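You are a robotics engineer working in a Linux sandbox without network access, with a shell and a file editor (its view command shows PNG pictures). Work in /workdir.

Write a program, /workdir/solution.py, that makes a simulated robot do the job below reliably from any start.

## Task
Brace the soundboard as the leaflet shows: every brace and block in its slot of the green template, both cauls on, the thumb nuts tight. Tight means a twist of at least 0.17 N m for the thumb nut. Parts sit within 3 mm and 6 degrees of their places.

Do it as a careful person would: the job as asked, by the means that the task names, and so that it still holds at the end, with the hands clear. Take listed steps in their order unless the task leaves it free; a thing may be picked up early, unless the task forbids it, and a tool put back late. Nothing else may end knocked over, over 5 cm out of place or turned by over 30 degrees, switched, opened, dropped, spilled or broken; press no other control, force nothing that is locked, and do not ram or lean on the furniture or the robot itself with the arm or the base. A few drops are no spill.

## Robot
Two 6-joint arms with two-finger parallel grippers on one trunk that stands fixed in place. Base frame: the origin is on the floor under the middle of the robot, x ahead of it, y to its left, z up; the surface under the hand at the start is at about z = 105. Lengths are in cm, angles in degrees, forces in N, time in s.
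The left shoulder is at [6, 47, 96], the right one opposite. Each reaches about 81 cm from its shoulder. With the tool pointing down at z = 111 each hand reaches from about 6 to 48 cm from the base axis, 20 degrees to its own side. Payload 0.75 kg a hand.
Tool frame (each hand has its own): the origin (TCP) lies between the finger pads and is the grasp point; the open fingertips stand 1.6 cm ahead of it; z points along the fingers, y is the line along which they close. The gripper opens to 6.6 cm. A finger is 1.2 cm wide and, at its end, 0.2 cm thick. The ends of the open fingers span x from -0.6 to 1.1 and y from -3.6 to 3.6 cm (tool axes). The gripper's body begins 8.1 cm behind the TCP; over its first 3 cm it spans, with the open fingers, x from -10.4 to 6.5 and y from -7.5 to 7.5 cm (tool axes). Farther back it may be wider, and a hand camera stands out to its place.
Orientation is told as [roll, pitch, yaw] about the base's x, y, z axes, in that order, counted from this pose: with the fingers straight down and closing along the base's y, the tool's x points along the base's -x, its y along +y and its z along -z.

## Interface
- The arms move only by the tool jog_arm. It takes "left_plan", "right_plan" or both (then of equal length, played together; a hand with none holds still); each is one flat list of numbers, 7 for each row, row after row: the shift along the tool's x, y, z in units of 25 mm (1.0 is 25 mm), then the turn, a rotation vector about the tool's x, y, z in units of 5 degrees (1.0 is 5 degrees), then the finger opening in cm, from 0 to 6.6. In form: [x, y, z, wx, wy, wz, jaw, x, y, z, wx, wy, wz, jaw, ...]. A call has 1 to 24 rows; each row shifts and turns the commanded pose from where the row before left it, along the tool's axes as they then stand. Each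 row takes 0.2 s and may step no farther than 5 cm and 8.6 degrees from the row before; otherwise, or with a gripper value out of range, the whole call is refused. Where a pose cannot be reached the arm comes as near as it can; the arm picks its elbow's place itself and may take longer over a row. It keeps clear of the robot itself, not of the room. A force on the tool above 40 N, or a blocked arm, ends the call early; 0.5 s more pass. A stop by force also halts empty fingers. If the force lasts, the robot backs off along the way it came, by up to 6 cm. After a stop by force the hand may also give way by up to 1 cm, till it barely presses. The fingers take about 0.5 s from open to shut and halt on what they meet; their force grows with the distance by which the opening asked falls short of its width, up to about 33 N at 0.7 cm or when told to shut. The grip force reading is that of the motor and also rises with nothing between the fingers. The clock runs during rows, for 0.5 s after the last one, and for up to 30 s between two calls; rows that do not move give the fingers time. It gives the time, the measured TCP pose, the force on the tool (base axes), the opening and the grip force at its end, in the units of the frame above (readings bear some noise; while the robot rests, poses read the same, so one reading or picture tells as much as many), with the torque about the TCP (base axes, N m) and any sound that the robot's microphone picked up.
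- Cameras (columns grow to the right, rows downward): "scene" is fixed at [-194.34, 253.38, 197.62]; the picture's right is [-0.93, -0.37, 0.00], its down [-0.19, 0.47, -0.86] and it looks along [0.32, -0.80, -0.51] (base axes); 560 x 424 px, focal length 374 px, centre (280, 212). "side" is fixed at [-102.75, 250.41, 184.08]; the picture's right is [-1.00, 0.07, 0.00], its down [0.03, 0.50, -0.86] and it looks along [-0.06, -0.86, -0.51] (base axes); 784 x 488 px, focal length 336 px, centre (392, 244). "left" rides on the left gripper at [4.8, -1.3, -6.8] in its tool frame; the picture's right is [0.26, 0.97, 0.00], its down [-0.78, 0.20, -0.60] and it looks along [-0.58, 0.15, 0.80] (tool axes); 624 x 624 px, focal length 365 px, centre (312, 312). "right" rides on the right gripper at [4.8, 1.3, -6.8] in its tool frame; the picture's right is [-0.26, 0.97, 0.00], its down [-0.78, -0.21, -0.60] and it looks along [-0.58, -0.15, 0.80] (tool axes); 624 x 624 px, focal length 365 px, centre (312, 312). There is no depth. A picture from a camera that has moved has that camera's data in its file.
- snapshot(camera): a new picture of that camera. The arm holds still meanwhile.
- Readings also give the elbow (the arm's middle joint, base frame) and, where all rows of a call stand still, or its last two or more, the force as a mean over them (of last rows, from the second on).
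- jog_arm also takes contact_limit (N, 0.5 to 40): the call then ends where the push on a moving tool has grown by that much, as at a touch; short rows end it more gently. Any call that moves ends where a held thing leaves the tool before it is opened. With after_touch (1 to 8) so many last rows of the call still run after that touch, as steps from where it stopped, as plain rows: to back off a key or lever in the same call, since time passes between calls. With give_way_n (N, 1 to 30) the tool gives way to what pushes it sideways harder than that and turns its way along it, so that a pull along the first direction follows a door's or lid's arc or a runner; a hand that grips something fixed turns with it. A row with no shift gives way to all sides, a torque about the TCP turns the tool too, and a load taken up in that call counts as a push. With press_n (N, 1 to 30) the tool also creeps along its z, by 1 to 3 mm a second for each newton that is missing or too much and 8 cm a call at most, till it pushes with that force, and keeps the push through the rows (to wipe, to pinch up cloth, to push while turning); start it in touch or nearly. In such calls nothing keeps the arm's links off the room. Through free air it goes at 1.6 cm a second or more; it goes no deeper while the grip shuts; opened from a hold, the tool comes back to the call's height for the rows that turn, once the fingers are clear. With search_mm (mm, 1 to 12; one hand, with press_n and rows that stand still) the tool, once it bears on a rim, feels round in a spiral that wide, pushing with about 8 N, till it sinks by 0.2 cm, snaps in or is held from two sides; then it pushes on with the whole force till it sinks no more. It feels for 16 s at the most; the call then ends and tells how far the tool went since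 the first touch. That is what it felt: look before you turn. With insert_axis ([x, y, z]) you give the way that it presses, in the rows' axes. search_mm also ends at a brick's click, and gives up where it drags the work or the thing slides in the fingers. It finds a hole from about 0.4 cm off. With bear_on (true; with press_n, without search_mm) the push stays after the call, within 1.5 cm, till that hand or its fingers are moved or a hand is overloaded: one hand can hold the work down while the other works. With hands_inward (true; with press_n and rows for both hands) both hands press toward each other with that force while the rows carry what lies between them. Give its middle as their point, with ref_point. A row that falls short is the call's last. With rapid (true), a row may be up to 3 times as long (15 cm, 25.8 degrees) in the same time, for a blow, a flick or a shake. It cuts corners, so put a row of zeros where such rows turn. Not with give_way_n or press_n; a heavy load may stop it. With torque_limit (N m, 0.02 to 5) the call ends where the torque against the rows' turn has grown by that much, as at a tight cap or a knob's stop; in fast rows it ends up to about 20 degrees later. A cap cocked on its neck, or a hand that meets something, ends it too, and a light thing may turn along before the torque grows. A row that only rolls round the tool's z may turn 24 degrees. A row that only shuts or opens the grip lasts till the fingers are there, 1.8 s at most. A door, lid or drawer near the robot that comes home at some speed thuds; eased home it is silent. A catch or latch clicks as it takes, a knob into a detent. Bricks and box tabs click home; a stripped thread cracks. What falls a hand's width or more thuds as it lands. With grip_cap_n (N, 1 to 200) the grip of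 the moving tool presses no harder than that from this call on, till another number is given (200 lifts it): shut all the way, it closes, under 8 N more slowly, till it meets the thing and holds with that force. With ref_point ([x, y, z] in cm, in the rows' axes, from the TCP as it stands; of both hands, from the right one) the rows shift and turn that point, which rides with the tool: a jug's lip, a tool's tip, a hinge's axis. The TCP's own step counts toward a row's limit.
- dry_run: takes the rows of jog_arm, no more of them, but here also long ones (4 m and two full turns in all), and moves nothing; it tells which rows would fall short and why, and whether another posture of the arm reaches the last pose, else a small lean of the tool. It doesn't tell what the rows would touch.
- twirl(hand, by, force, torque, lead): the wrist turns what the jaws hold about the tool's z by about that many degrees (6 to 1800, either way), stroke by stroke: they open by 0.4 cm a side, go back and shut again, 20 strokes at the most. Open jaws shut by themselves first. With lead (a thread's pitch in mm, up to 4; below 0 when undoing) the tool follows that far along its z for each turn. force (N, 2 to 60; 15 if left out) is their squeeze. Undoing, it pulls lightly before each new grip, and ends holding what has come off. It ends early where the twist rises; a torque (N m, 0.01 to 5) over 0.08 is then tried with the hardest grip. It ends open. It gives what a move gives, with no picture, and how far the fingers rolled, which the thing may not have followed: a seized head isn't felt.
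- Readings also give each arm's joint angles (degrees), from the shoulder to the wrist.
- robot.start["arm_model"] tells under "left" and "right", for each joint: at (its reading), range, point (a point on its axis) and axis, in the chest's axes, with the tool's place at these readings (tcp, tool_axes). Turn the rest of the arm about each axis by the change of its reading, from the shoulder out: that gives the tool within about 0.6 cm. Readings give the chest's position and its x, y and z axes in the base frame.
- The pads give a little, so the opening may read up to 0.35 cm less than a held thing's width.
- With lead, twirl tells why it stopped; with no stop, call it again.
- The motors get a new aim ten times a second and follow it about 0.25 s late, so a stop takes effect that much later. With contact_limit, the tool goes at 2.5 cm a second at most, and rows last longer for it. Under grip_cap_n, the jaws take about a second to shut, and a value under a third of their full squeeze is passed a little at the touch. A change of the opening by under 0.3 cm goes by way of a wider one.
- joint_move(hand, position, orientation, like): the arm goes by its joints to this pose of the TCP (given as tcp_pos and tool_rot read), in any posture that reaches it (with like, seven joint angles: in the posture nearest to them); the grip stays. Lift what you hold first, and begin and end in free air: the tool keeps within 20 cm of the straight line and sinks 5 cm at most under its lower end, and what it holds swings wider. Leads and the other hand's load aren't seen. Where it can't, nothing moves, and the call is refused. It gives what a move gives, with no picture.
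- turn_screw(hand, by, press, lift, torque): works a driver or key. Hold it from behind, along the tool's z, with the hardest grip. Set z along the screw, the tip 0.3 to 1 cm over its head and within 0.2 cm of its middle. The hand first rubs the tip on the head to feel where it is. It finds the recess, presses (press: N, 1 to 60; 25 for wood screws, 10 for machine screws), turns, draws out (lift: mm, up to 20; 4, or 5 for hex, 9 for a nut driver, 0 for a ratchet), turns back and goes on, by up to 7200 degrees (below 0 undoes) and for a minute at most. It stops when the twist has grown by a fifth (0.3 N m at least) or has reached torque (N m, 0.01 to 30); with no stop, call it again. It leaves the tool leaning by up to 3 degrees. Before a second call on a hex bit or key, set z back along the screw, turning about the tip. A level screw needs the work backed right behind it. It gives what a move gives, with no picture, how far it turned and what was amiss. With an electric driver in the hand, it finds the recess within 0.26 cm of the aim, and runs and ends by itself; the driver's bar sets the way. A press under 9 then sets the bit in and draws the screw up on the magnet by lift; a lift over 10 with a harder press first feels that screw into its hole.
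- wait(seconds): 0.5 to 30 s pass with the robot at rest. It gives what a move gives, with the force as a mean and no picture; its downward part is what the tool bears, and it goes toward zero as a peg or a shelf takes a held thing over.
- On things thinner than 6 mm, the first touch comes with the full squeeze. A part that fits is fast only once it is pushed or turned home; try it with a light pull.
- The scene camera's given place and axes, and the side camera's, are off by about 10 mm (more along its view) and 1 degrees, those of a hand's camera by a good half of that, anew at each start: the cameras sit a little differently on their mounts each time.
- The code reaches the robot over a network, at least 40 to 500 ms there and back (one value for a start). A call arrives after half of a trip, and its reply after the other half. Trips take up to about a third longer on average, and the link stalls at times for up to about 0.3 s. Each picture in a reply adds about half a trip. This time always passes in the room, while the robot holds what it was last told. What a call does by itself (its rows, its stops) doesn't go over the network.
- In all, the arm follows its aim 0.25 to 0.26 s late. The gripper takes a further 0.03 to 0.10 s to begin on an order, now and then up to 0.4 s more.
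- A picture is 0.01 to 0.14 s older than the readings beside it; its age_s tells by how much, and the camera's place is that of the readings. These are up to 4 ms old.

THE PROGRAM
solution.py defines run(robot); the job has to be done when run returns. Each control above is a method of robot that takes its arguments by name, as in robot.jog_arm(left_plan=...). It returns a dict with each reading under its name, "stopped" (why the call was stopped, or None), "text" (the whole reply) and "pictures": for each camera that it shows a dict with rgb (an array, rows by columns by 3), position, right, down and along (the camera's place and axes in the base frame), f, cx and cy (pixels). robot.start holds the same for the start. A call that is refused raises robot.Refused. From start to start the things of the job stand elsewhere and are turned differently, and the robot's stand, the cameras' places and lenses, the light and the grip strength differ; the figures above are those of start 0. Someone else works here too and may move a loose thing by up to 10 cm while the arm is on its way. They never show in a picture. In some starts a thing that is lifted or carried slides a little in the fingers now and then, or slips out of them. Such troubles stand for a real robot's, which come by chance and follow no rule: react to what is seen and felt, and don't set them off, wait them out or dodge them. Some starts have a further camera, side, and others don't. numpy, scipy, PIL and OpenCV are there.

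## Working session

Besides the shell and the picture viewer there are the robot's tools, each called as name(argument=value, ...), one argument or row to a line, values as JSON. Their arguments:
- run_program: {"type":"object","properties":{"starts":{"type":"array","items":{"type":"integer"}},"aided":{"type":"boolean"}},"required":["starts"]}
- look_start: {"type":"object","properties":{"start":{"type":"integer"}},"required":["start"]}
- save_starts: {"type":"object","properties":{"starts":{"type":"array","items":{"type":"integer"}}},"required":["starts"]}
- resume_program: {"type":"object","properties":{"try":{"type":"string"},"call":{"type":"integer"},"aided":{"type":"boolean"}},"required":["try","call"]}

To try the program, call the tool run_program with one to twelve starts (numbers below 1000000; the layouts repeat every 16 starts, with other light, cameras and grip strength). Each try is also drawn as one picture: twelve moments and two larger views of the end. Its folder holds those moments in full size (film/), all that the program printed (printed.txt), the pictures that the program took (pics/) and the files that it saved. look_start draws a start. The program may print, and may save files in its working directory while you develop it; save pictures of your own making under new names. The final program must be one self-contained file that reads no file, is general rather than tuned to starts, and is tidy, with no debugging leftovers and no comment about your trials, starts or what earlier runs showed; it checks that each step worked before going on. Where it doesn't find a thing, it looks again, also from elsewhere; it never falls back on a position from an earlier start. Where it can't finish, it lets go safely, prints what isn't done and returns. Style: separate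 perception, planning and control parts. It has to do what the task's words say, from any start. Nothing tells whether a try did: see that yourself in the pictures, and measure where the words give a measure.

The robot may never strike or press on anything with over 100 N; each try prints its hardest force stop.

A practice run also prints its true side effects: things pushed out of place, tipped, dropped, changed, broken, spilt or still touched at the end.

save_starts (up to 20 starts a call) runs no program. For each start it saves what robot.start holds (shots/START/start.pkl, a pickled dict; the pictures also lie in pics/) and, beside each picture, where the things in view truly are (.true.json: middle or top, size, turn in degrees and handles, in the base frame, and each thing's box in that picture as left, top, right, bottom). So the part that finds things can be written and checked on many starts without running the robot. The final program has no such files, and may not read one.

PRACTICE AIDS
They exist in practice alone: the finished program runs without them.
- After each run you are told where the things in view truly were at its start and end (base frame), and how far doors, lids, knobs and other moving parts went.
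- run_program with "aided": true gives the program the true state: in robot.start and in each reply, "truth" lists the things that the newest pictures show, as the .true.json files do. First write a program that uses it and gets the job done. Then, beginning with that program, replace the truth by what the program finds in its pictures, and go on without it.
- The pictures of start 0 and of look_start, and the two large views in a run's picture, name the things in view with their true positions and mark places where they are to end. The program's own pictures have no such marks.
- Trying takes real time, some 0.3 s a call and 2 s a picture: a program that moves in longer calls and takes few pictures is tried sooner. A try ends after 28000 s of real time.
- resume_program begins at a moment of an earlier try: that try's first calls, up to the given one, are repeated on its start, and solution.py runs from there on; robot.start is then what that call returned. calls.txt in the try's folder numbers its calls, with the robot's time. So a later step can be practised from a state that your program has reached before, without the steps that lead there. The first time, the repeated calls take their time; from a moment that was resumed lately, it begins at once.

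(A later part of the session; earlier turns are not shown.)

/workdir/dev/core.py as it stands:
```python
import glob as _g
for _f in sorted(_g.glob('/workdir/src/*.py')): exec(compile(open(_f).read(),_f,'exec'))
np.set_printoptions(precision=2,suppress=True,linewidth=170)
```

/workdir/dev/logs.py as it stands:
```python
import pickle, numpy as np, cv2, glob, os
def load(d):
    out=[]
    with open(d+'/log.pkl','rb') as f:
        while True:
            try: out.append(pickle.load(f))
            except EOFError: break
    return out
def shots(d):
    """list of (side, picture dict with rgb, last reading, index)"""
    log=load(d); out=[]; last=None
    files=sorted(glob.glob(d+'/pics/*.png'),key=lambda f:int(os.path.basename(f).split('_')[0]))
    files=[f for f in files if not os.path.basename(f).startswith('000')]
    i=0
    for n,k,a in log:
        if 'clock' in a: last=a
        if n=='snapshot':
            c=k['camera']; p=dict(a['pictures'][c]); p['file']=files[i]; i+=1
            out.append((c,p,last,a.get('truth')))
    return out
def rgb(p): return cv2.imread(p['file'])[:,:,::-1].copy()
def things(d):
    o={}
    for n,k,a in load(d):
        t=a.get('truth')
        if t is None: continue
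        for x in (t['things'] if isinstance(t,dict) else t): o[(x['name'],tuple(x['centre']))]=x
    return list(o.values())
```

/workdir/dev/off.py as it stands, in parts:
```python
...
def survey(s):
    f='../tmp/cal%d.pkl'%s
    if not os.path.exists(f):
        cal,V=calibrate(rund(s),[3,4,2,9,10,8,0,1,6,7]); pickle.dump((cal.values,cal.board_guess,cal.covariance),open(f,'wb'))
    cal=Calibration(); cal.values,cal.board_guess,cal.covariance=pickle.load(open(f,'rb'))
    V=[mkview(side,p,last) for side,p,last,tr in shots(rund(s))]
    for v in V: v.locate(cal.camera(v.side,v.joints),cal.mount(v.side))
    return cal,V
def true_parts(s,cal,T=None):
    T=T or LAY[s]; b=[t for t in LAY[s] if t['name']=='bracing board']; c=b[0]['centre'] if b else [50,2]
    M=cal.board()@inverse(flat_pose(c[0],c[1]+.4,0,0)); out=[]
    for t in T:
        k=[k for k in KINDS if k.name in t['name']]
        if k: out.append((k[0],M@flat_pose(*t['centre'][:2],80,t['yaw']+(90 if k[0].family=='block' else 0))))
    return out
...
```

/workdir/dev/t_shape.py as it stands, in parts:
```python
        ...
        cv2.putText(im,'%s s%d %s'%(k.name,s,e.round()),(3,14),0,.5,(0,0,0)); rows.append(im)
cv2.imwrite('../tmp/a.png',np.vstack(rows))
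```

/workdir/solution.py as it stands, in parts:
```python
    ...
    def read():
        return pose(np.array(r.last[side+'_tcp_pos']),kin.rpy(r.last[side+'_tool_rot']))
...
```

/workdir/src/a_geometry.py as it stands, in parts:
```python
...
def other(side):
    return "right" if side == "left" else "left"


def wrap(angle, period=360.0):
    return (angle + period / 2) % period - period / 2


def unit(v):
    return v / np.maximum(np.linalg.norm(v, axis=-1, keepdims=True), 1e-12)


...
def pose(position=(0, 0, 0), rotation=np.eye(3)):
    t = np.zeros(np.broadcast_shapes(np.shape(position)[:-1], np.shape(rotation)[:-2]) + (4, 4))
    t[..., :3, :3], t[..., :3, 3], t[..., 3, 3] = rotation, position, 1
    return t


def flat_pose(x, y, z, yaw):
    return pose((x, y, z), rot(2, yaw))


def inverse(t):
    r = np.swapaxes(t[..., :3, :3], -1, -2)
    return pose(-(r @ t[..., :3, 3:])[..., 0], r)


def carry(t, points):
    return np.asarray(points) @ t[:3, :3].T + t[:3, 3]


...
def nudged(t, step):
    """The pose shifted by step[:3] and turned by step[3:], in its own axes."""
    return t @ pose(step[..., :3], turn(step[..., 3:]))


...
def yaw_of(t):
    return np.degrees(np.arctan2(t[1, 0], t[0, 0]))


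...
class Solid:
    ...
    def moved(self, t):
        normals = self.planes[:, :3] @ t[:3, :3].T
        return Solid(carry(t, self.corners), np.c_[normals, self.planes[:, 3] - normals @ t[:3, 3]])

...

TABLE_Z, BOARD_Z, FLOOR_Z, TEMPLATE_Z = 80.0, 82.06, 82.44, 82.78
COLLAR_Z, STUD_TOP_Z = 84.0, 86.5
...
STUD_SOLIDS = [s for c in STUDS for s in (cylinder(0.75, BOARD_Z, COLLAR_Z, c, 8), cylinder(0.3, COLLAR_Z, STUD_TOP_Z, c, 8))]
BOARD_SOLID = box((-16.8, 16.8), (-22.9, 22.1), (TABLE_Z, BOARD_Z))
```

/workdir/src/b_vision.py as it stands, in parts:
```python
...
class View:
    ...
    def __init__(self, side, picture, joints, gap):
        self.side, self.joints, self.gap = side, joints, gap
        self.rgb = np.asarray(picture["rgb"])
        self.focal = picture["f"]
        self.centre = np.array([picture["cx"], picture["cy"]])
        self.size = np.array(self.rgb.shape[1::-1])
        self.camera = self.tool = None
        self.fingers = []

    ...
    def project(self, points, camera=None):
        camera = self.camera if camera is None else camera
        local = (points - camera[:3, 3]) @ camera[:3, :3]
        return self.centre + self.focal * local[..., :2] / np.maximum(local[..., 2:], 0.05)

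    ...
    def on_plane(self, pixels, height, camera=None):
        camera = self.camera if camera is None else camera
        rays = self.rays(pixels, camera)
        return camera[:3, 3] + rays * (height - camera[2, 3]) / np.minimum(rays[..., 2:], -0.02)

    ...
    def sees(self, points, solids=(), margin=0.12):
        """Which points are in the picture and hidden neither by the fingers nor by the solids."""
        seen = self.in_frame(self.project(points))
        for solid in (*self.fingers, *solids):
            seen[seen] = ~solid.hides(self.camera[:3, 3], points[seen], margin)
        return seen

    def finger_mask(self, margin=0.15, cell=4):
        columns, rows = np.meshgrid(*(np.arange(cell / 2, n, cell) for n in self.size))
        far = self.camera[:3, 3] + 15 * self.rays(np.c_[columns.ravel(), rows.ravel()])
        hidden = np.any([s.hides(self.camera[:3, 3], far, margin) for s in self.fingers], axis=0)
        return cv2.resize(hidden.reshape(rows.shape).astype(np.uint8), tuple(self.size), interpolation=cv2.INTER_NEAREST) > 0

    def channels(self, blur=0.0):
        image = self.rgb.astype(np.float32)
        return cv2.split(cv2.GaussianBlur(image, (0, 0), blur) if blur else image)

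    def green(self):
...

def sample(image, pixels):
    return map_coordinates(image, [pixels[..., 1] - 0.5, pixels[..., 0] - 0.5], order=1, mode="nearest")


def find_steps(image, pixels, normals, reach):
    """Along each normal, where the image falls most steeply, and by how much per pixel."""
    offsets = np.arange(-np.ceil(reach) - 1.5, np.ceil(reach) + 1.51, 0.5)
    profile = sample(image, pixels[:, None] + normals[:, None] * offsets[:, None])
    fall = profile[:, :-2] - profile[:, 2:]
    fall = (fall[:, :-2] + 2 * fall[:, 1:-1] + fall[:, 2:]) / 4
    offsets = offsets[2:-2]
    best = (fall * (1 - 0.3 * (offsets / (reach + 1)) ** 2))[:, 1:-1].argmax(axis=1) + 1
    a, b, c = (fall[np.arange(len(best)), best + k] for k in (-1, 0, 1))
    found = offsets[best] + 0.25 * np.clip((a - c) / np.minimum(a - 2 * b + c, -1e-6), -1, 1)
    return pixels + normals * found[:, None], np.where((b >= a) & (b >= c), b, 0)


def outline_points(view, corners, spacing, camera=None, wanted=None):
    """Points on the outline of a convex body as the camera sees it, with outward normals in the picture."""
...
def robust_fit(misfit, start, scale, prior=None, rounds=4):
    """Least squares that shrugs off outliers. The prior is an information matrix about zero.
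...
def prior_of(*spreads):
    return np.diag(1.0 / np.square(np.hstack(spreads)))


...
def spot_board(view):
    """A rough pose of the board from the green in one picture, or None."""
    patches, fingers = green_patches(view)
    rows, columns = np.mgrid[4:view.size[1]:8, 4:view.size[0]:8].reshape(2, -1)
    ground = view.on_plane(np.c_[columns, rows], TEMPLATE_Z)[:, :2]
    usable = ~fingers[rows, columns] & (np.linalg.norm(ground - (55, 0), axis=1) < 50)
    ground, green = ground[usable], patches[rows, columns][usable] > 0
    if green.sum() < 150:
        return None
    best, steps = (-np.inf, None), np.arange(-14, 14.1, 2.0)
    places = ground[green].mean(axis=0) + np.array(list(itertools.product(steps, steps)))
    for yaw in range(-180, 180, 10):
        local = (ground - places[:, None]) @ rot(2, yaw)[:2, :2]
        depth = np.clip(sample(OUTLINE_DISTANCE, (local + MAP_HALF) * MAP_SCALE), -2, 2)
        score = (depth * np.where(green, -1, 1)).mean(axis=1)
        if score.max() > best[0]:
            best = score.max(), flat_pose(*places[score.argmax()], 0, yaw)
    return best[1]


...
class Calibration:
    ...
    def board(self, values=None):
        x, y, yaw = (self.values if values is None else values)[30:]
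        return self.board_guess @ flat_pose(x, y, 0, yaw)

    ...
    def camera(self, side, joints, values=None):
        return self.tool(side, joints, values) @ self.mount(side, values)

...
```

```bash
cd /workdir; python - <<'E'
s=open('src/b_vision.py').read()
s=s.replace("np.mgrid[4:view.size[1]:8, 4:view.size[0]:8]","np.mgrid[8:view.size[1]:16, 8:view.size[0]:16]").replace("green.sum() < 150","green.sum() < 40")
s=s.replace('''def sample(image, pixels):
''','''def sample(image, pixels):
    if image.ndim == 3:
        return np.stack([sample(image[..., c], pixels) for c in range(3)], axis=-1)
''')
s=s.replace('''"""Along each normal, where the image falls most steeply, and by how much per pixel."""''','''"""Along each normal, where the image falls (or its colour changes) most steeply, and by how much per pixel."""''')
s=s.replace('''    offsets = offsets[2:-2]
''','''    fall = np.linalg.norm(fall, axis=2) if image.ndim == 3 else fall
    offsets = offsets[2:-2]
''')
s=s.replace('''        self.rgb = np.asarray(picture["rgb"])
''','''        self.rgb = np.asarray(picture["rgb"])
        self.colours = self.rgb.astype(np.float32)
''')
s=s.replace('''        image = self.rgb.astype(np.float32)
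        return cv2.split(cv2.GaussianBlur(image, (0, 0), blur) if blur else image)
''','''        return cv2.split(cv2.GaussianBlur(self.colours, (0, 0), blur) if blur else self.colours)

    def silhouette(self, solid):
        mask = np.zeros(self.rgb.shape[:2], np.uint8)
        corners = np.round((np.clip(self.project(solid.corners), -3000, 3000) - 0.5) * 8).astype(np.int32)
        return cv2.fillConvexPoly(mask, cv2.convexHull(corners), 1, shift=3) > 0
''')
open('src/b_vision.py','w').write(s)
E
cat > src/c_parts.py <<'E'


# --- The parts ---------------------------------------------------------------------------------

FLAT = (0, 1, 5)
CAUL_HOLE_RADIUS, NUT_HOLE_RADIUS = 0.4, 0.3
NOTCH_HALF = 0.48


@dataclass(eq=False)
class Part:
    kind: Kind
    pose: np.ndarray
    distance: float = np.inf        # from how far its pose was measured
    notch_votes: float = 0.0        # above zero where the notch is seen on the side that the pose says
    placed: bool = False

    @property
    def solid(self):
        return self.kind.solid.moved(self.pose)

    @property
    def centre(self):
        return carry(self.pose, (0, 0, self.kind.size[2] / 2))


def part_lines(kind):
    """A part's edges: both ends, the normals of the faces that meet there, and the rise of the face above a foot edge."""
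    length, width, height = kind.size
    lines = []

    def circle(x, radius, z, outer=False):
        spokes = np.array([(np.cos(a), np.sin(a), 0) for a in np.linspace(0, 2 * np.pi, 17)])
        for a, b in zip(spokes, spokes[1:]):
            side = unit(a + b) if outer else UP
            lines.append(((x, 0, z) + radius * a, (x, 0, z) + radius * b, UP if z else side, side, 0 if z else height))

    if kind.family == "nut":
        circle(0, length / 2, height, True)
        circle(0, length / 2, 0, True)
        circle(0, NUT_HOLE_RADIUS, height)
        return [np.array(x, float) for x in zip(*lines)]
    for s in (1, -1):
        y, side, end = s * width / 2, (0, s, 0), (s, 0, 0)
        for (x0, z0), (x1, z1) in zip(kind.profile, kind.profile[1:]):
            lines.append(((x0, y, z0), (x1, y, z1), unit(np.array([z0 - z1, 0, x1 - x0])), side, 0))
        x, z = s * length / 2, kind.profile[0][1]
        lines.append(((x, -width / 2, z), (x, width / 2, z), UP, end, 0))
        lines.append(((-length / 2, y, 0), (length / 2, y, 0), side, side, z))
        lines.append(((x, -width / 2, 0), (x, width / 2, 0), end, end, z))
        if kind.family == "block":
            lines += [((x, t * width / 2, 0), (x, t * width / 2, z), end, (0, t, 0), 0) for t in (1, -1)]
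        if kind.family == "caul":
            circle(s * STUDS[1][0], CAUL_HOLE_RADIUS, height)
    return [np.array(x, float) for x in zip(*lines)]


PART_LINES = {kind: part_lines(kind) for kind in KINDS}


def part_edges(view, kind, at, solids=(), reach=2.0):
    """Points (in the part's frame) on the edges that the view shows, their normals in the picture, and their lines."""
    a, b, first, second, rise = PART_LINES[kind]
    sight = unit(carry(inverse(at), view.camera[:3, 3]) - (a + b) / 2)
    facing = np.maximum((sight * first).sum(axis=1), (sight * second).sum(axis=1)) > 0.05
    size = np.linalg.norm(b - a, axis=1)
    counts = np.where(size < 0.6, 1, np.clip(size / 0.3, 5, 40).astype(int)) * facing
    line = np.repeat(np.arange(len(a)), counts)
    share = np.concatenate([0.06 + 0.88 * (np.arange(n) + 0.5) / max(n, 1) for n in counts])
    points = a[line] + share[:, None] * (b - a)[line]
    world = carry(at, points)
    pixels = view.project(world)
    along = view.project(carry(at, points + 0.01 * (b - a)[line])) - pixels
    normals = unit(np.c_[-along[:, 1], along[:, 0]])
    face = np.abs(((view.project(world + rise[line, None] * at[:3, 2]) - pixels) * normals).sum(axis=1))
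    use = ((rise[line] == 0) | (face > 2 * reach + 2)) & (np.linalg.norm(along, axis=1) > 0.008)
    if kind.notch:
        use &= np.abs(np.abs(points[:, 0]) - kind.notch) > NOTCH_HALF + 0.2
    use[use] = view.sees(world[use], solids)
    return points[use], normals[use], line[use]


@dataclass
class Fit:
    """A part's pose as fitted to pictures, its standard errors (own axes) and the share of its edges that were found."""
    pose: np.ndarray
    errors: np.ndarray
    agreement: float


def stepped(at, freedoms, values):
    step = np.zeros(np.shape(values)[:-1] + (6,))
    step[..., list(freedoms)] = values
    return nudged(at, step)


def fit_part(kind, guess, views, solids=(), freedoms=FLAT, spread=(0.5, 0.5, 0.5, 5, 5, 5), reaches=(4, 2.5, 2)):
    """Moves a part that is already within a few pixels onto the edges in the pictures."""
    prior = prior_of(np.array(spread)[list(freedoms)])
    values = np.zeros(len(freedoms))
    for reach in reaches:
        now = stepped(guess, freedoms, values)
        matches, tried = [], 0
        for view in views:
            points, normals, _ = part_edges(view, kind, now, solids, reach)
            if len(points):
                found, strength = find_steps(view.colours, view.project(carry(now, points)), normals, reach)
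                matches.append((view, *(x[strength > 5] for x in (points, normals, found))))
                tried += len(points)
        if sum(len(m[1]) for m in matches) < 8:
            return None

        def misfit(x):
            at = stepped(guess, freedoms, x)
            return np.concatenate([((v.project(carry(at, p)) - f) * n).sum(axis=1) for v, p, n, f in matches])

        values, information, left = robust_fit(misfit, values, max(0.6, reach / 4), prior, 3)
    errors = np.zeros(6)
    errors[list(freedoms)] = np.sqrt(np.diag(np.linalg.inv(information / 4 + prior)))
    return Fit(stepped(guess, freedoms, values), errors, (np.abs(left) < 1.2).sum() / tried)


def notch_vote(view, kind, at, solids=()):
    """How much more clearly the notch shows on the side that the pose says than on the other."""
    eye = carry(inverse(at), view.camera[:3, 3])
    contrast = []
    for x in (kind.notch, -kind.notch):
        along = x + np.arange(-2.0, 2.01, 0.1)
        if kind is LOWER_CROSS:
            points = np.c_[along, np.zeros(len(along)), np.full(len(along), kind.size[2])]
        else:
            points = np.c_[along, np.full(len(along), np.sign(eye[1]) * kind.size[1] / 2), np.full(len(along), 0.45)]
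            sight = eye - points[len(points) // 2]
            if abs(sight[1]) * view.focal / (sight @ sight) < 1.5:
                return 0.0
        if not view.sees(carry(at, points), solids).all():
            return 0.0
        colours = np.log(sample(view.colours, view.project(carry(at, points))) + 10)
        inner = np.abs(along - x) < 0.75
        spread = np.linalg.norm(colours - np.median(colours[~inner], axis=0), axis=1)
        contrast.append(np.percentile(spread[inner], 75) - np.percentile(spread[~inner], 60))
    return float(np.clip((contrast[0] - contrast[1]) / 0.2, -1, 1))


def tints(view):
    """Red and blue against green, and the brightness, as logarithms."""
    r, g, b = (np.log(c + 4) for c in view.channels(0.8))
    return np.dstack([r - g, b - g, g])


def bench_samples(view):
    """The tints of pixels that may be the bench."""
    t = tints(view)[::6, ::6].reshape(-1, 3)
    return t[(t[:, 0] > 0.05) & (t[:, 1] < -0.28) & (t[:, 2] > 3.8)]


def bench_tint(samples):
    """The commonest of the tints."""
    centre = np.median(samples, axis=0)
    for width in (0.15, 0.08, 0.05):
        centre = np.median(samples[np.abs(samples[:, 1] - centre[1]) < width], axis=0)
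    return centre


class Colouring:
    """A picture sorted by colour, measured against the bench's."""

    def __init__(self, view, bench, solids):
        red, blue, light = np.moveaxis(tints(view) - bench, 2, 0)
        self.view, self.blue, self.light = view, blue, light
        self.hidden = view.finger_mask(0.2)
        for solid in solids:
            self.hidden |= view.silhouette(solid)
        self.bare = (np.abs(blue) < 0.09) & (np.abs(red) < 0.12) & (light > -0.9) & ~self.hidden
        level = np.median(light[self.bare]) if self.bare.any() else 0.0
        self.light -= level
        on_bench = np.zeros(red.shape, np.uint8)
        area = cv2.morphologyEx(self.bare.astype(np.uint8), cv2.MORPH_OPEN, np.ones((7, 7)))
        if area.any():
            cv2.fillConvexPoly(on_bench, cv2.convexHull(cv2.findNonZero(area)), 1)
        wood = ((blue > 0.1) | (self.light < -0.85)) & (red > np.where(self.light > 0.2, -0.45, -0.25))
        self.hidden |= on_bench == 0
        self.red = cv2.morphologyEx((wood & (red > 0.045) & (self.light > -1.0) | (red > 0.13)).astype(np.uint8),
                                    cv2.MORPH_OPEN, np.ones((5, 5))) > 0
        self.rest = (wood | (blue < -0.12)) & ~(cv2.dilate(self.red.astype(np.uint8), np.ones((5, 5))) > 0)

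    def blobs(self):
        """Each patch that may be a part, and whether it has the blocks' red."""
        for mask, red in ((self.red, True), (self.rest, False)):
            mask = cv2.morphologyEx((mask & ~self.hidden).astype(np.uint8), cv2.MORPH_OPEN, np.ones((3, 3)))
            count, labels, stats, _ = cv2.connectedComponentsWithStats(cv2.morphologyEx(mask, cv2.MORPH_CLOSE, np.ones((3, 3))))
            for n in range(1, count):
                if 60 < stats[n, cv2.CC_STAT_AREA] < 90000:
                    yield labels == n, red


def blob_guesses(colouring, blob, red, floor):
    """The kinds and poses that a patch's size and colour allow."""
    view = colouring.view
    pixels = cv2.findNonZero(blob.astype(np.uint8))[:, 0] + 0.5

    def footprint(height):
        (x, y), (a, b), yaw = cv2.minAreaRect(view.on_plane(pixels, floor + height)[:, :2].astype(np.float32))
        return x, y, max(a, b), min(a, b), yaw + (90 if b > a else 0)

    if red:
        x, y, length, _, _ = footprint(3.0)
        if 3.5 < length < 22:
            return [(kind, flat_pose(x, y, floor, yaw)) for kind in (NECK_BLOCK, TAIL_BLOCK) for yaw in range(0, 180, 30)]
        return []
    x, y, length, width, yaw = footprint(0.7)
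    bright = np.percentile(colouring.light[blob], 85) > 0.12
    brassy = (colouring.blue[blob] < -0.12).mean()
    kinds = [k for k in KINDS if k.family == ("brace" if bright else "caul") and -1.2 < length - k.size[0] < 2.5 and brassy < 0.2]
    if 2 < width and length < 6 and (bright or brassy > 0.2):
        kinds.append(NUT)
    return [(kind, flat_pose(x, y, floor, yaw)) for kind in kinds]


def fit_blob(colouring, blob, kind, guess):
    """Lays a part's outline on a patch's. Gives the pose and the share of their areas that they have in common."""
    view = colouring.view
    image = cv2.GaussianBlur(blob.astype(np.float32) * 100, (0, 0), 1.2)
    scale = view.focal / np.linalg.norm(guess[:3, 3] - view.camera[:3, 3])
    values = np.zeros(3)
    for reach in (1.2, 0.8, 0.5, 0.3) if kind.family == "block" else (0.7, 0.35):
        now = stepped(guess, FLAT, values)
        points, normals = outline_points(view, kind.solid.moved(now).corners, 4)
        pixels = view.project(points)
        found, strength = find_steps(image, pixels, normals, max(2.0, reach * scale))
        use = (strength > 8) & (sample(colouring.hidden.view(np.uint8), found + 3 * normals) == 0)
        if use.sum() < 6:
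            return guess, 0.0
        points, normals, found = carry(inverse(now), points[use]), normals[use], found[use]
        values = robust_fit(lambda x: ((view.project(carry(stepped(guess, FLAT, x), points)) - found) * normals).sum(axis=1),
                            values, max(1.0, reach * scale / 2), prior_of(2, 2, 40), 2)[0]
    at = stepped(guess, FLAT, values)
    whole = view.silhouette(kind.solid.moved(at))
    shown = whole & ~colouring.hidden
    ends = carry(at, [(s * (kind.size[0] / 2 + 0.3), 0, kind.profile[0][1]) for s in (1, -1)])
    if shown.sum() < 0.75 * whole.sum() or not view.sees(ends).all() or sample(colouring.hidden.view(np.uint8), view.project(ends)).any():
        return at, 0.0
    return at, (shown & blob).sum() / (shown | blob).sum()


def spot_parts(colouring, floor=TABLE_Z):
    """The loose parts that a picture shows from end to end."""
    view, parts = colouring.view, []
    for blob, red in colouring.blobs():
        tries = [(*fit_blob(colouring, blob, kind, guess), kind) for kind, guess in blob_guesses(colouring, blob, red, floor)]
        at, overlap, kind = max(tries, key=lambda t: t[1], default=(None, 0, None))
        if overlap > 0.68:
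            fit = fit_part(kind, at, [view])
            if fit and fit.agreement > 0.5:
                vote = notch_vote(view, kind, fit.pose) if kind.notch else 0.0
                parts.append(Part(kind, fit.pose, np.linalg.norm(at[:3, 3] - view.camera[:3, 3]), vote))
                parts[-1].dbg = overlap, fit.agreement
    return parts
E
cd dev; cat > t_spot.py <<'E'
exec(open('off.py').read())
import time
def draw(v,parts,extra=None):
    im=np.ascontiguousarray(v.rgb[:,:,::-1])
    for p in parts:
        pts,_,_=part_edges(v,p.kind,p.pose)
        for q in v.project(carry(p.pose,pts)): cv2.circle(im,tuple(((q-.5)*8).astype(int)),3,(255,0,0),-1,shift=3)
    return im
if __name__=='__main__':
  for s in map(int,sys.argv[1:]):
    cal,V=survey(s); TP=true_parts(s,cal); t=time.time()
    tint={side:bench_tint(np.vstack([bench_samples(v) for v in V if v.side==side])) for side in SIDES}
    hits=[[] for _ in TP]; false=[]; votes={k:[] for k in KINDS[:2]}
    for i,v in enumerate(V[:11]):
        if i==5: continue
        for p in spot_parts(Colouring(v,tint[v.side],[BOARD_SOLID.moved(cal.board())])):
            d=[np.linalg.norm(T[:2,3]-p.pose[:2,3]) for k,T in TP]; j=int(np.argmin(d))
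            if d[j]>1.2 or TP[j][0] is not p.kind: false.append((i,p.kind.name,p.pose[:2,3].round(),np.round(p.dbg,2),TP[j][0].name if d[j]<2 else '')); continue
            dy=wrap(yaw_of(p.pose)-yaw_of(TP[j][1]),180) if p.kind is not NUT else 0
            hits[j].append((d[j],dy,*p.dbg))
            if p.kind.notch: votes[p.kind].append(round(p.notch_votes*np.sign(p.pose[:3,0]@TP[j][1][:3,0]),1))
    H=np.vstack([h for h in hits if h])
    print(s,'t%.0f'%(time.time()-t),'n',len(H),'missing',[(k.name,T[:2,3].round()) for (k,T),h in zip(TP,hits) if not h],'err',np.percentile(H[:,0],[50,90,100]),'yaw',np.percentile(abs(H[:,1]),[50,90,100]),'iou',np.percentile(H[:,2],[5,50]),'agr',np.percentile(H[:,3],[5,50]),[list(map(float,x)) for x in votes.values()])
    for f in false: print('   FALSE',f)
E
(python t_spot.py 0 1 2 3 4 5 6 7 > ../tmp/o1 2>&1 &  python t_spot.py 8 9 10 11 12 13 14 15 > ../tmp/o2 2>&1; wait); grep -v -E "^s/|^/0|^  board" ../tmp/o1 ../tmp/o2 -h
```

```text
0 t4 n 40 missing [('caul', array([ 47., -28.]))] err [0.14 0.29 0.33] yaw [0.15 0.48 1.3 ] iou [0.78 0.92] agr [0.8  0.97] [[1.0], [-0.0, -0.0]]
   FALSE (0, 'finger brace', array([48., 58.]), array([0.78, 0.92]), '')
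   FALSE (2, 'shoulder bar', array([50., 38.]), array([0.87, 0.91]), 'upper cross brace')
   FALSE (2, 'short brace', array([42., 46.]), array([0.8 , 0.91]), 'finger brace')
   FALSE (6, 'short brace', array([ 29., -28.]), array([0.81, 0.57]), '')
1 t4 n 46 missing [('lower cross brace', array([46., 27.])), ('caul', array([ 66., -19.])), ('caul', array([ 65., -25.]))] err [0.14 0.19 0.29] yaw [0.19 0.73 1.56] iou [0.72 0.91] agr [0.73 0.95] [[], [-0.0, -0.0, -0.0, 1.0]]
   FALSE (1, 'long tone bar', array([47., 34.]), array([0.76, 0.58]), '')
2 t4 n 36 missing [('upper cross brace', array([49., 32.])), ('shoulder bar', array([56., 24.])), ('caul', array([ 49., -31.]))] err [0.11 0.17 0.3 ] yaw [0.19 0.67 2.42] iou [0.8  0.89] agr [0.77 0.92] [[1.0, 1.0, 0.0], []]
   FALSE (3, 'shoulder bar', array([46., 32.]), array([0.9 , 0.84]), '')
   FALSE (3, 'finger brace', array([50., 23.]), array([0.74, 0.77]), '')
   FALSE (6, 'thumb nut', array([ 52., -51.]), array([0.78, 1.  ]), '')
   FALSE (7, 'thumb nut', array([ 52., -51.]), array([0.87, 0.94]), '')
3 t3 n 38 missing [('upper cross brace', array([47., 25.]))] err [0.15 0.33 0.7 ] yaw [0.29 0.79 1.57] iou [0.8  0.92] agr [0.7  0.95] [[1.0], []]
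   FALSE (0, 'short brace', array([59., 24.]), array([0.87, 0.86]), '')
   FALSE (2, 'shoulder bar', array([53., 20.]), array([0.85, 0.82]), '')
   FALSE (3, 'short brace', array([35., 40.]), array([0.79, 0.86]), 'finger brace')
4 t3 n 36 missing [('lower cross brace', array([48., 34.])), ('caul', array([ 53., -26.]))] err [0.16 0.22 0.38] yaw [0.06 0.62 2.55] iou [0.78 0.92] agr [0.77 0.95] [[], [0.0]]
   FALSE (2, 'shoulder bar', array([52., 34.]), array([0.86, 0.92]), '')
   FALSE (10, 'finger brace', array([75., 54.]), array([0.73, 0.77]), 'short brace')
5 t4 n 39 missing [] err [0.11 0.18 0.26] yaw [0.25 0.93 3.73] iou [0.83 0.9 ] agr [0.88 0.98] [[1.0, 1.0], [-0.0]]
   FALSE (1, 'short brace', array([34., 53.]), array([0.69, 0.7 ]), 'finger brace')
   FALSE (1, 'long tone bar', array([47., 33.]), array([0.75, 0.9 ]), '')
   FALSE (2, 'short tone bar', array([48., 43.]), array([0.71, 0.83]), '')
   FALSE (2, 'finger brace', array([65., 41.]), array([0.8 , 0.79]), '')
   FALSE (6, 'thumb nut', array([ 47., -44.]), array([0.83, 0.94]), '')
   FALSE (7, 'thumb nut', array([ 47., -44.]), array([0.89, 1.  ]), '')
   FALSE (8, 'thumb nut', array([ 47., -45.]), array([0.8 , 0.84]), '')
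6 t3 n 45 missing [('caul', array([ 56., -24.]))] err [0.16 0.23 0.68] yaw [0.26 0.55 1.06] iou [0.78 0.88] agr [0.81 0.94] [[1.0, 1.0], [-0.0, -0.0]]
   FALSE (1, 'short tone bar', array([73., 34.]), array([0.76, 0.77]), '')
   FALSE (2, 'long tone bar', array([50., 44.]), array([0.76, 0.72]), 'shoulder bar')
7 t5 n 46 missing [('lower cross brace', array([56., 28.])), ('caul', array([ 52., -25.]))] err [0.12 0.21 0.28] yaw [0.16 0.61 4.03] iou [0.78 0.91] agr [0.87 0.97] [[], [1.0, 1.0]]
   FALSE (1, 'short tone bar', array([48., 28.]), array([0.77, 0.83]), '')
   FALSE (2, 'upper cross brace', array([57., 28.]), array([0.79, 0.9 ]), 'lower cross brace')
   FALSE (2, 'long tone bar', array([51., 37.]), array([0.71, 0.89]), 'shoulder bar')
   FALSE (6, 'tail block', array([ 73., -28.]), array([0.93, 0.53]), 'neck block')
   FALSE (10, 'shoulder bar', array([76., 49.]), array([0.86, 0.84]), '')
8 t5 n 46 missing [('lower cross brace', array([53., 33.]))] err [0.12 0.25 0.47] yaw [0.38 1.12 2.99] iou [0.83 0.93] agr [0.77 0.96] [[], [1.0, 1.0]]
   FALSE (2, 'upper cross brace', array([54., 33.]), array([0.86, 0.94]), 'lower cross brace')
   FALSE (2, 'long tone bar', array([47., 45.]), array([0.79, 0.85]), 'shoulder bar')
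   FALSE (3, 'long tone bar', array([47., 33.]), array([0.8, 0.9]), '')
   FALSE (7, 'tail block', array([ 50., -36.]), array([0.82, 0.54]), 'neck block')
9 t4 n 40 missing [('caul', array([ 44., -26.]))] err [0.13 0.2  0.78] yaw [ 0.14  0.35 12.73] iou [0.8  0.91] agr [0.59 0.95] [[1.0], [1.0]]
   FALSE (2, 'shoulder bar', array([53., 34.]), array([0.79, 0.92]), '')
   FALSE (2, 'short brace', array([44., 46.]), array([0.7 , 0.73]), '')
   FALSE (10, 'finger brace', array([70., 45.]), array([0.72, 0.93]), 'short brace')
10 t4 n 37 missing [('lower cross brace', array([49., 28.])), ('caul', array([ 50., -23.]))] err [0.18 0.34 0.52] yaw [0.12 0.92 1.15] iou [0.79 0.91] agr [0.84 0.95] [[], [0.0]]
   FALSE (1, 'short brace', array([62., 35.]), array([0.89, 0.83]), '')
   FALSE (2, 'short tone bar', array([48., 45.]), array([0.8 , 0.85]), 'long tone bar')
   FALSE (6, 'short brace', array([ 30., -32.]), array([0.77, 0.66]), '')
   FALSE (6, 'thumb nut', array([ 44., -49.]), array([0.83, 0.91]), '')
   FALSE (7, 'thumb nut', array([ 44., -49.]), array([0.96, 0.88]), '')
   FALSE (8, 'thumb nut', array([ 44., -49.]), array([0.78, 0.84]), '')
   FALSE (9, 'short brace', array([61., 27.]), array([0.76, 0.66]), '')
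   FALSE (10, 'short tone bar', array([56., 28.]), array([0.81, 0.83]), '')
   FALSE (10, 'short tone bar', array([58., 35.]), array([0.75, 0.77]), '')
11 t3 n 37 missing [('lower cross brace', array([49., 25.])), ('shoulder bar', array([40., 31.])), ('caul', array([ 52., -29.]))] err [0.09 0.13 0.19] yaw [0.21 0.74 1.03] iou [0.8  0.89] agr [0.83 0.96] [[], [0.0, 0.0]]
   FALSE (0, 'finger brace', array([46., 30.]), array([0.82, 0.82]), '')
   FALSE (0, 'short brace', array([61., 25.]), array([0.79, 0.82]), '')
   FALSE (1, 'long tone bar', array([42., 31.]), array([0.7 , 0.72]), 'shoulder bar')
   FALSE (1, 'finger brace', array([63., 37.]), array([0.76, 0.88]), '')
12 t4 n 38 missing [('lower cross brace', array([53., 26.])), ('upper cross brace', array([53., 31.]))] err [0.09 0.19 0.5 ] yaw [0.22 0.6  1.04] iou [0.8  0.91] agr [0.79 0.98] [[], []]
   FALSE (0, 'short brace', array([63., 30.]), array([0.88, 0.8 ]), '')
   FALSE (1, 'long tone bar', array([45., 35.]), array([0.74, 0.86]), 'shoulder bar')
   FALSE (3, 'long tone bar', array([47., 31.]), array([0.84, 0.89]), '')
   FALSE (3, 'short tone bar', array([46., 25.]), array([0.85, 0.88]), '')
13 t3 n 39 missing [('caul', array([ 52., -19.])), ('caul', array([ 57., -25.]))] err [0.11 0.14 0.49] yaw [ 0.28  0.58 12.25] iou [0.79 0.88] agr [0.87 0.94] [[1.0], [-0.0, -0.0, 1.0]]
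   FALSE (1, 'long tone bar', array([45., 42.]), array([0.71, 0.57]), 'shoulder bar')
   FALSE (2, 'finger brace', array([45., 46.]), array([0.74, 0.75]), '')
   FALSE (10, 'short brace', array([62., 37.]), array([0.79, 0.7 ]), '')
14 t3 n 43 missing [('lower cross brace', array([48., 29.])), ('caul', array([ 51., -26.]))] err [0.11 0.16 0.19] yaw [0.24 0.59 1.26] iou [0.8  0.93] agr [0.79 0.97] [[], [-0.0]]
   FALSE (0, 'finger brace', array([38., 28.]), array([0.75, 0.85]), '')
   FALSE (1, 'long tone bar', array([44., 38.]), array([0.77, 0.91]), 'shoulder bar')
   FALSE (2, 'shoulder bar', array([53., 30.]), array([0.84, 0.95]), '')
   FALSE (2, 'shoulder bar', array([53., 33.]), array([0.82, 0.96]), '')
   FALSE (2, 'finger brace', array([44., 53.]), array([0.77, 0.75]), '')
15 t4 n 35 missing [('lower cross brace', array([49., 25.])), ('upper cross brace', array([50., 28.])), ('finger brace', array([31., 30.])), ('caul', array([ 48., -30.]))] err [0.12 0.16 0.24] yaw [0.22 0.61 1.63] iou [0.78 0.89] agr [0.86 0.95] [[], []]
   FALSE (0, 'finger brace', array([38., 24.]), array([0.74, 0.81]), '')
   FALSE (2, 'shoulder bar', array([52., 25.]), array([0.82, 0.82]), '')
   FALSE (2, 'shoulder bar', array([52., 28.]), array([0.79, 0.9 ]), '')
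   FALSE (2, 'short tone bar', array([48., 43.]), array([0.7 , 0.86]), '')
```

```bash
cd /workdir; python - <<'E'
s=open('src/c_parts.py').read()
a=s.index("    whole = view.silhouette(kind.solid.moved(at))"); b=s.index("def spot_parts")
s=s[:a]+'''    shown = view.silhouette(kind.solid.moved(at)) & ~colouring.hidden
    return at, (shown & blob).sum() / (shown | blob).sum()


'''+s[b:]
s=s.replace('''        """Each patch that may be a part, and whether it has the blocks' red."""
        for mask, red in ((self.red, True), (self.rest, False)):
''','''        """Each patch that may be a part, whether it has the blocks' red, and whether all of its length shows."""
        for mask, red in ((self.red, True), (self.rest, False)):
            cover = (self.hidden | (self.red & (not red))).astype(np.uint8)
            cover = cv2.dilate(cover, np.ones((9, 9)), borderValue=1)
''')
s=s.replace('''                    yield labels == n, red
''','''                    pixels = np.argwhere(labels == n)
                    spread = pixels - pixels.mean(axis=0)
                    along = spread @ np.linalg.eigh(spread.T @ spread)[1][:, 1]
                    cut = cover[tuple(pixels.T)] > 0
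                    at_end = (along < along.min() + 5) | (along > along.max() - 5) | red
                    yield labels == n, red, (cut & at_end).sum() < 3 + 0.02 * len(pixels) * red and cut.mean() < 0.3
''')
s=s.replace('''    for blob, red in colouring.blobs():
        tries = [(*fit_blob(colouring, blob, kind, guess), kind) for kind, guess in blob_guesses(colouring, blob, red, floor)]
''','''    for blob, red, whole in colouring.blobs():
        guesses = blob_guesses(colouring, blob, red, floor) if whole else []
        tries = [(*fit_blob(colouring, blob, kind, guess), kind) for kind, guess in guesses]
''')
s=s.replace("if fit and fit.agreement > 0.5:","if fit and fit.agreement > 0.58:")
open('src/c_parts.py','w').write(s)
E
cd dev; sed -i "s/print(s,'t%.0f'.*/print(s,len(H),'missing',[k.name[:7] for (k,T),h in zip(TP,hits) if not h],'err',np.percentile(H[:,0],[50,100]),'yaw',np.percentile(abs(H[:,1]),[50,100]))/" t_spot.py
(python t_spot.py 0 1 2 3 4 5 6 7 > ../tmp/o1 2>&1 &  python t_spot.py 8 9 10 11 12 13 14 15 > ../tmp/o2 2>&1; wait); cat ../tmp/o1 ../tmp/o2
cat > t_z.py <<'E'
exec(open('off.py').read())
R={}
for s in range(0,16,1):
    cal,V=survey(s); o=[]
    for k,T in true_parts(s,cal):
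        vs=[v for v in V if v.sees(k.solid.moved(T).corners).mean()>.9 and np.linalg.norm(v.camera[:3,3]-T[:3,3])<55]
        if len(vs)<3: continue
        f=fit_part(k,T,vs,[BOARD_SOLID.moved(cal.board())],(0,1,2,5))
        if f and f.agreement>.7: R.setdefault(k.family,[]).append(f.pose[:3,3]-T[:3,3]); o.append(f.pose[2,3]-80)
    print(s,np.round(np.median(o),2),np.round(np.std(o),2),end=' | ')
print()
for k,r in R.items(): print(k,len(r),np.median(r,0),np.std(r,0))
E
python t_z.py
```

```text
0 35 missing ['finger ', 'caul'] err [0.16 0.33] yaw [0.15 1.3 ]
1 40 missing ['lower c', 'caul', 'caul'] err [0.14 0.29] yaw [0.2  1.19]
2 31 missing ['upper c', 'shoulde', 'caul'] err [0.11 0.3 ] yaw [0.15 2.42]
   FALSE (6, 'thumb nut', array([ 52., -51.]), array([0.78, 1.  ]), '')
   FALSE (7, 'thumb nut', array([ 52., -51.]), array([0.87, 0.94]), '')
3 34 missing ['lower c', 'upper c', 'caul'] err [0.15 0.7 ] yaw [0.29 1.57]
4 34 missing ['lower c', 'tail bl', 'caul'] err [0.16 0.38] yaw [0.06 2.55]
   FALSE (10, 'finger brace', array([75., 54.]), array([0.73, 0.77]), 'short brace')
5 36 missing ['caul', 'thumb n'] err [0.11 0.26] yaw [0.25 3.73]
   FALSE (6, 'thumb nut', array([ 47., -44.]), array([0.83, 0.94]), '')
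   FALSE (7, 'thumb nut', array([ 47., -44.]), array([0.89, 1.  ]), '')
   FALSE (8, 'thumb nut', array([ 47., -45.]), array([0.8 , 0.84]), '')
6 40 missing ['caul', 'caul'] err [0.16 0.39] yaw [0.29 1.06]
7 45 missing ['lower c', 'caul'] err [0.12 0.28] yaw [0.16 4.03]
8 41 missing ['lower c', 'thumb n'] err [0.1  0.47] yaw [0.41 2.99]
9 38 missing ['caul'] err [0.13 0.78] yaw [0.12 0.49]
   FALSE (10, 'finger brace', array([70., 45.]), array([0.72, 0.93]), 'short brace')
10 35 missing ['lower c', 'short b', 'caul'] err [0.18 0.52] yaw [0.07 1.15]
   FALSE (6, 'thumb nut', array([ 44., -49.]), array([0.83, 0.91]), '')
   FALSE (7, 'thumb nut', array([ 44., -49.]), array([0.96, 0.88]), '')
   FALSE (8, 'thumb nut', array([ 44., -49.]), array([0.78, 0.84]), '')
11 31 missing ['lower c', 'shoulde', 'caul'] err [0.09 0.19] yaw [0.15 0.91]
12 35 missing ['lower c', 'upper c'] err [0.09 0.26] yaw [0.23 1.04]
13 39 missing ['caul', 'caul'] err [0.11 0.49] yaw [ 0.28 12.25]
14 38 missing ['lower c', 'short b', 'caul', 'caul'] err [0.11 0.19] yaw [0.24 1.26]
15 31 missing ['lower c', 'upper c', 'finger ', 'caul'] err [0.12 0.24] yaw [0.23 1.63]
0 0.06 0.07 | 1 0.09 0.08 | 2 0.11 0.12 | 3 0.25 0.16 | 4 0.07 0.05 | 5 0.06 0.06 | 6 0.09 0.25 | 7 0.03 0.09 | 8 0.09 0.2 | 9 0.1 0.08 | 10 0.13 0.14 | 11 0.05 0.07 | 12 0.1 0.04 | 13 0.05 0.11 | 14 0.15 0.07 | 15 0.14 0.05 | 
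brace 96 [-0.03 -0.08  0.1 ] [0.06 0.06 0.13]
block 16 [ 0.01 -0.1   0.05] [0.11 0.09 0.09]
nut 41 [-0.03 -0.07  0.1 ] [0.06 0.06 0.13]
caul 4 [ 0.02 -0.09 -0.03] [0.06 0.05 0.15]
```

```bash
cd /workdir; sed -i 's/80.0, 82.06, 82.44, 82.78/80.0, 82.0, 82.35, 82.7/; s/(-22.9, 22.1)/(-23.0, 22.0)/' src/a_geometry.py; sed -i 's/c\[1\]+.4/c[1]+.5/' dev/off.py; cd dev; python - <<'E'
import pickle,glob
for f in glob.glob('../tmp/cal*.pkl'):
    v,b,c=pickle.load(open(f,'rb')); v[8]-=.08; v[23]-=.08; pickle.dump((v,b,c),open(f,'wb'))
E
cat > t_env.py <<'E'
exec(open('off.py').read())
ims=[]
for s in (0,3):
  cal,V=survey(s); B=cal.board()
  for i,z in ((1,80),(6,80),(6,105)):
    v=V[i]; S=6; y0=(80,) if i==1 else (-10,)
    X,Y=np.meshgrid(np.arange(55,-45,-1/S),np.arange(y0[0],y0[0]-85,-1/S),indexing='ij')
    px=v.project(carry(B,np.stack([X,Y,X*0+z],-1))).astype('f4')
    im=cv2.remap(np.ascontiguousarray(v.rgb[:,:,::-1]),px[...,0],px[...,1],cv2.INTER_LINEAR)
    for y in range(y0[0],y0[0]-85,-10): cv2.line(im,((y0[0]-y)*S,0),((y0[0]-y)*S,999),(255,255,0)); cv2.putText(im,str(y),((y0[0]-y)*S,12),0,.4,(0,255,255))
    for x in range(50,-45,-10): cv2.line(im,(0,(55-x)*S),(999,(55-x)*S),(255,255,0)); cv2.putText(im,str(x),(0,(55-x)*S),0,.4,(0,255,255))
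    ims.append(im)
cv2.imwrite('../tmp/a.png',np.vstack([np.hstack(ims[:3]),np.hstack(ims[3:])]))
E
python t_env.py
```

```text
(no output)
```

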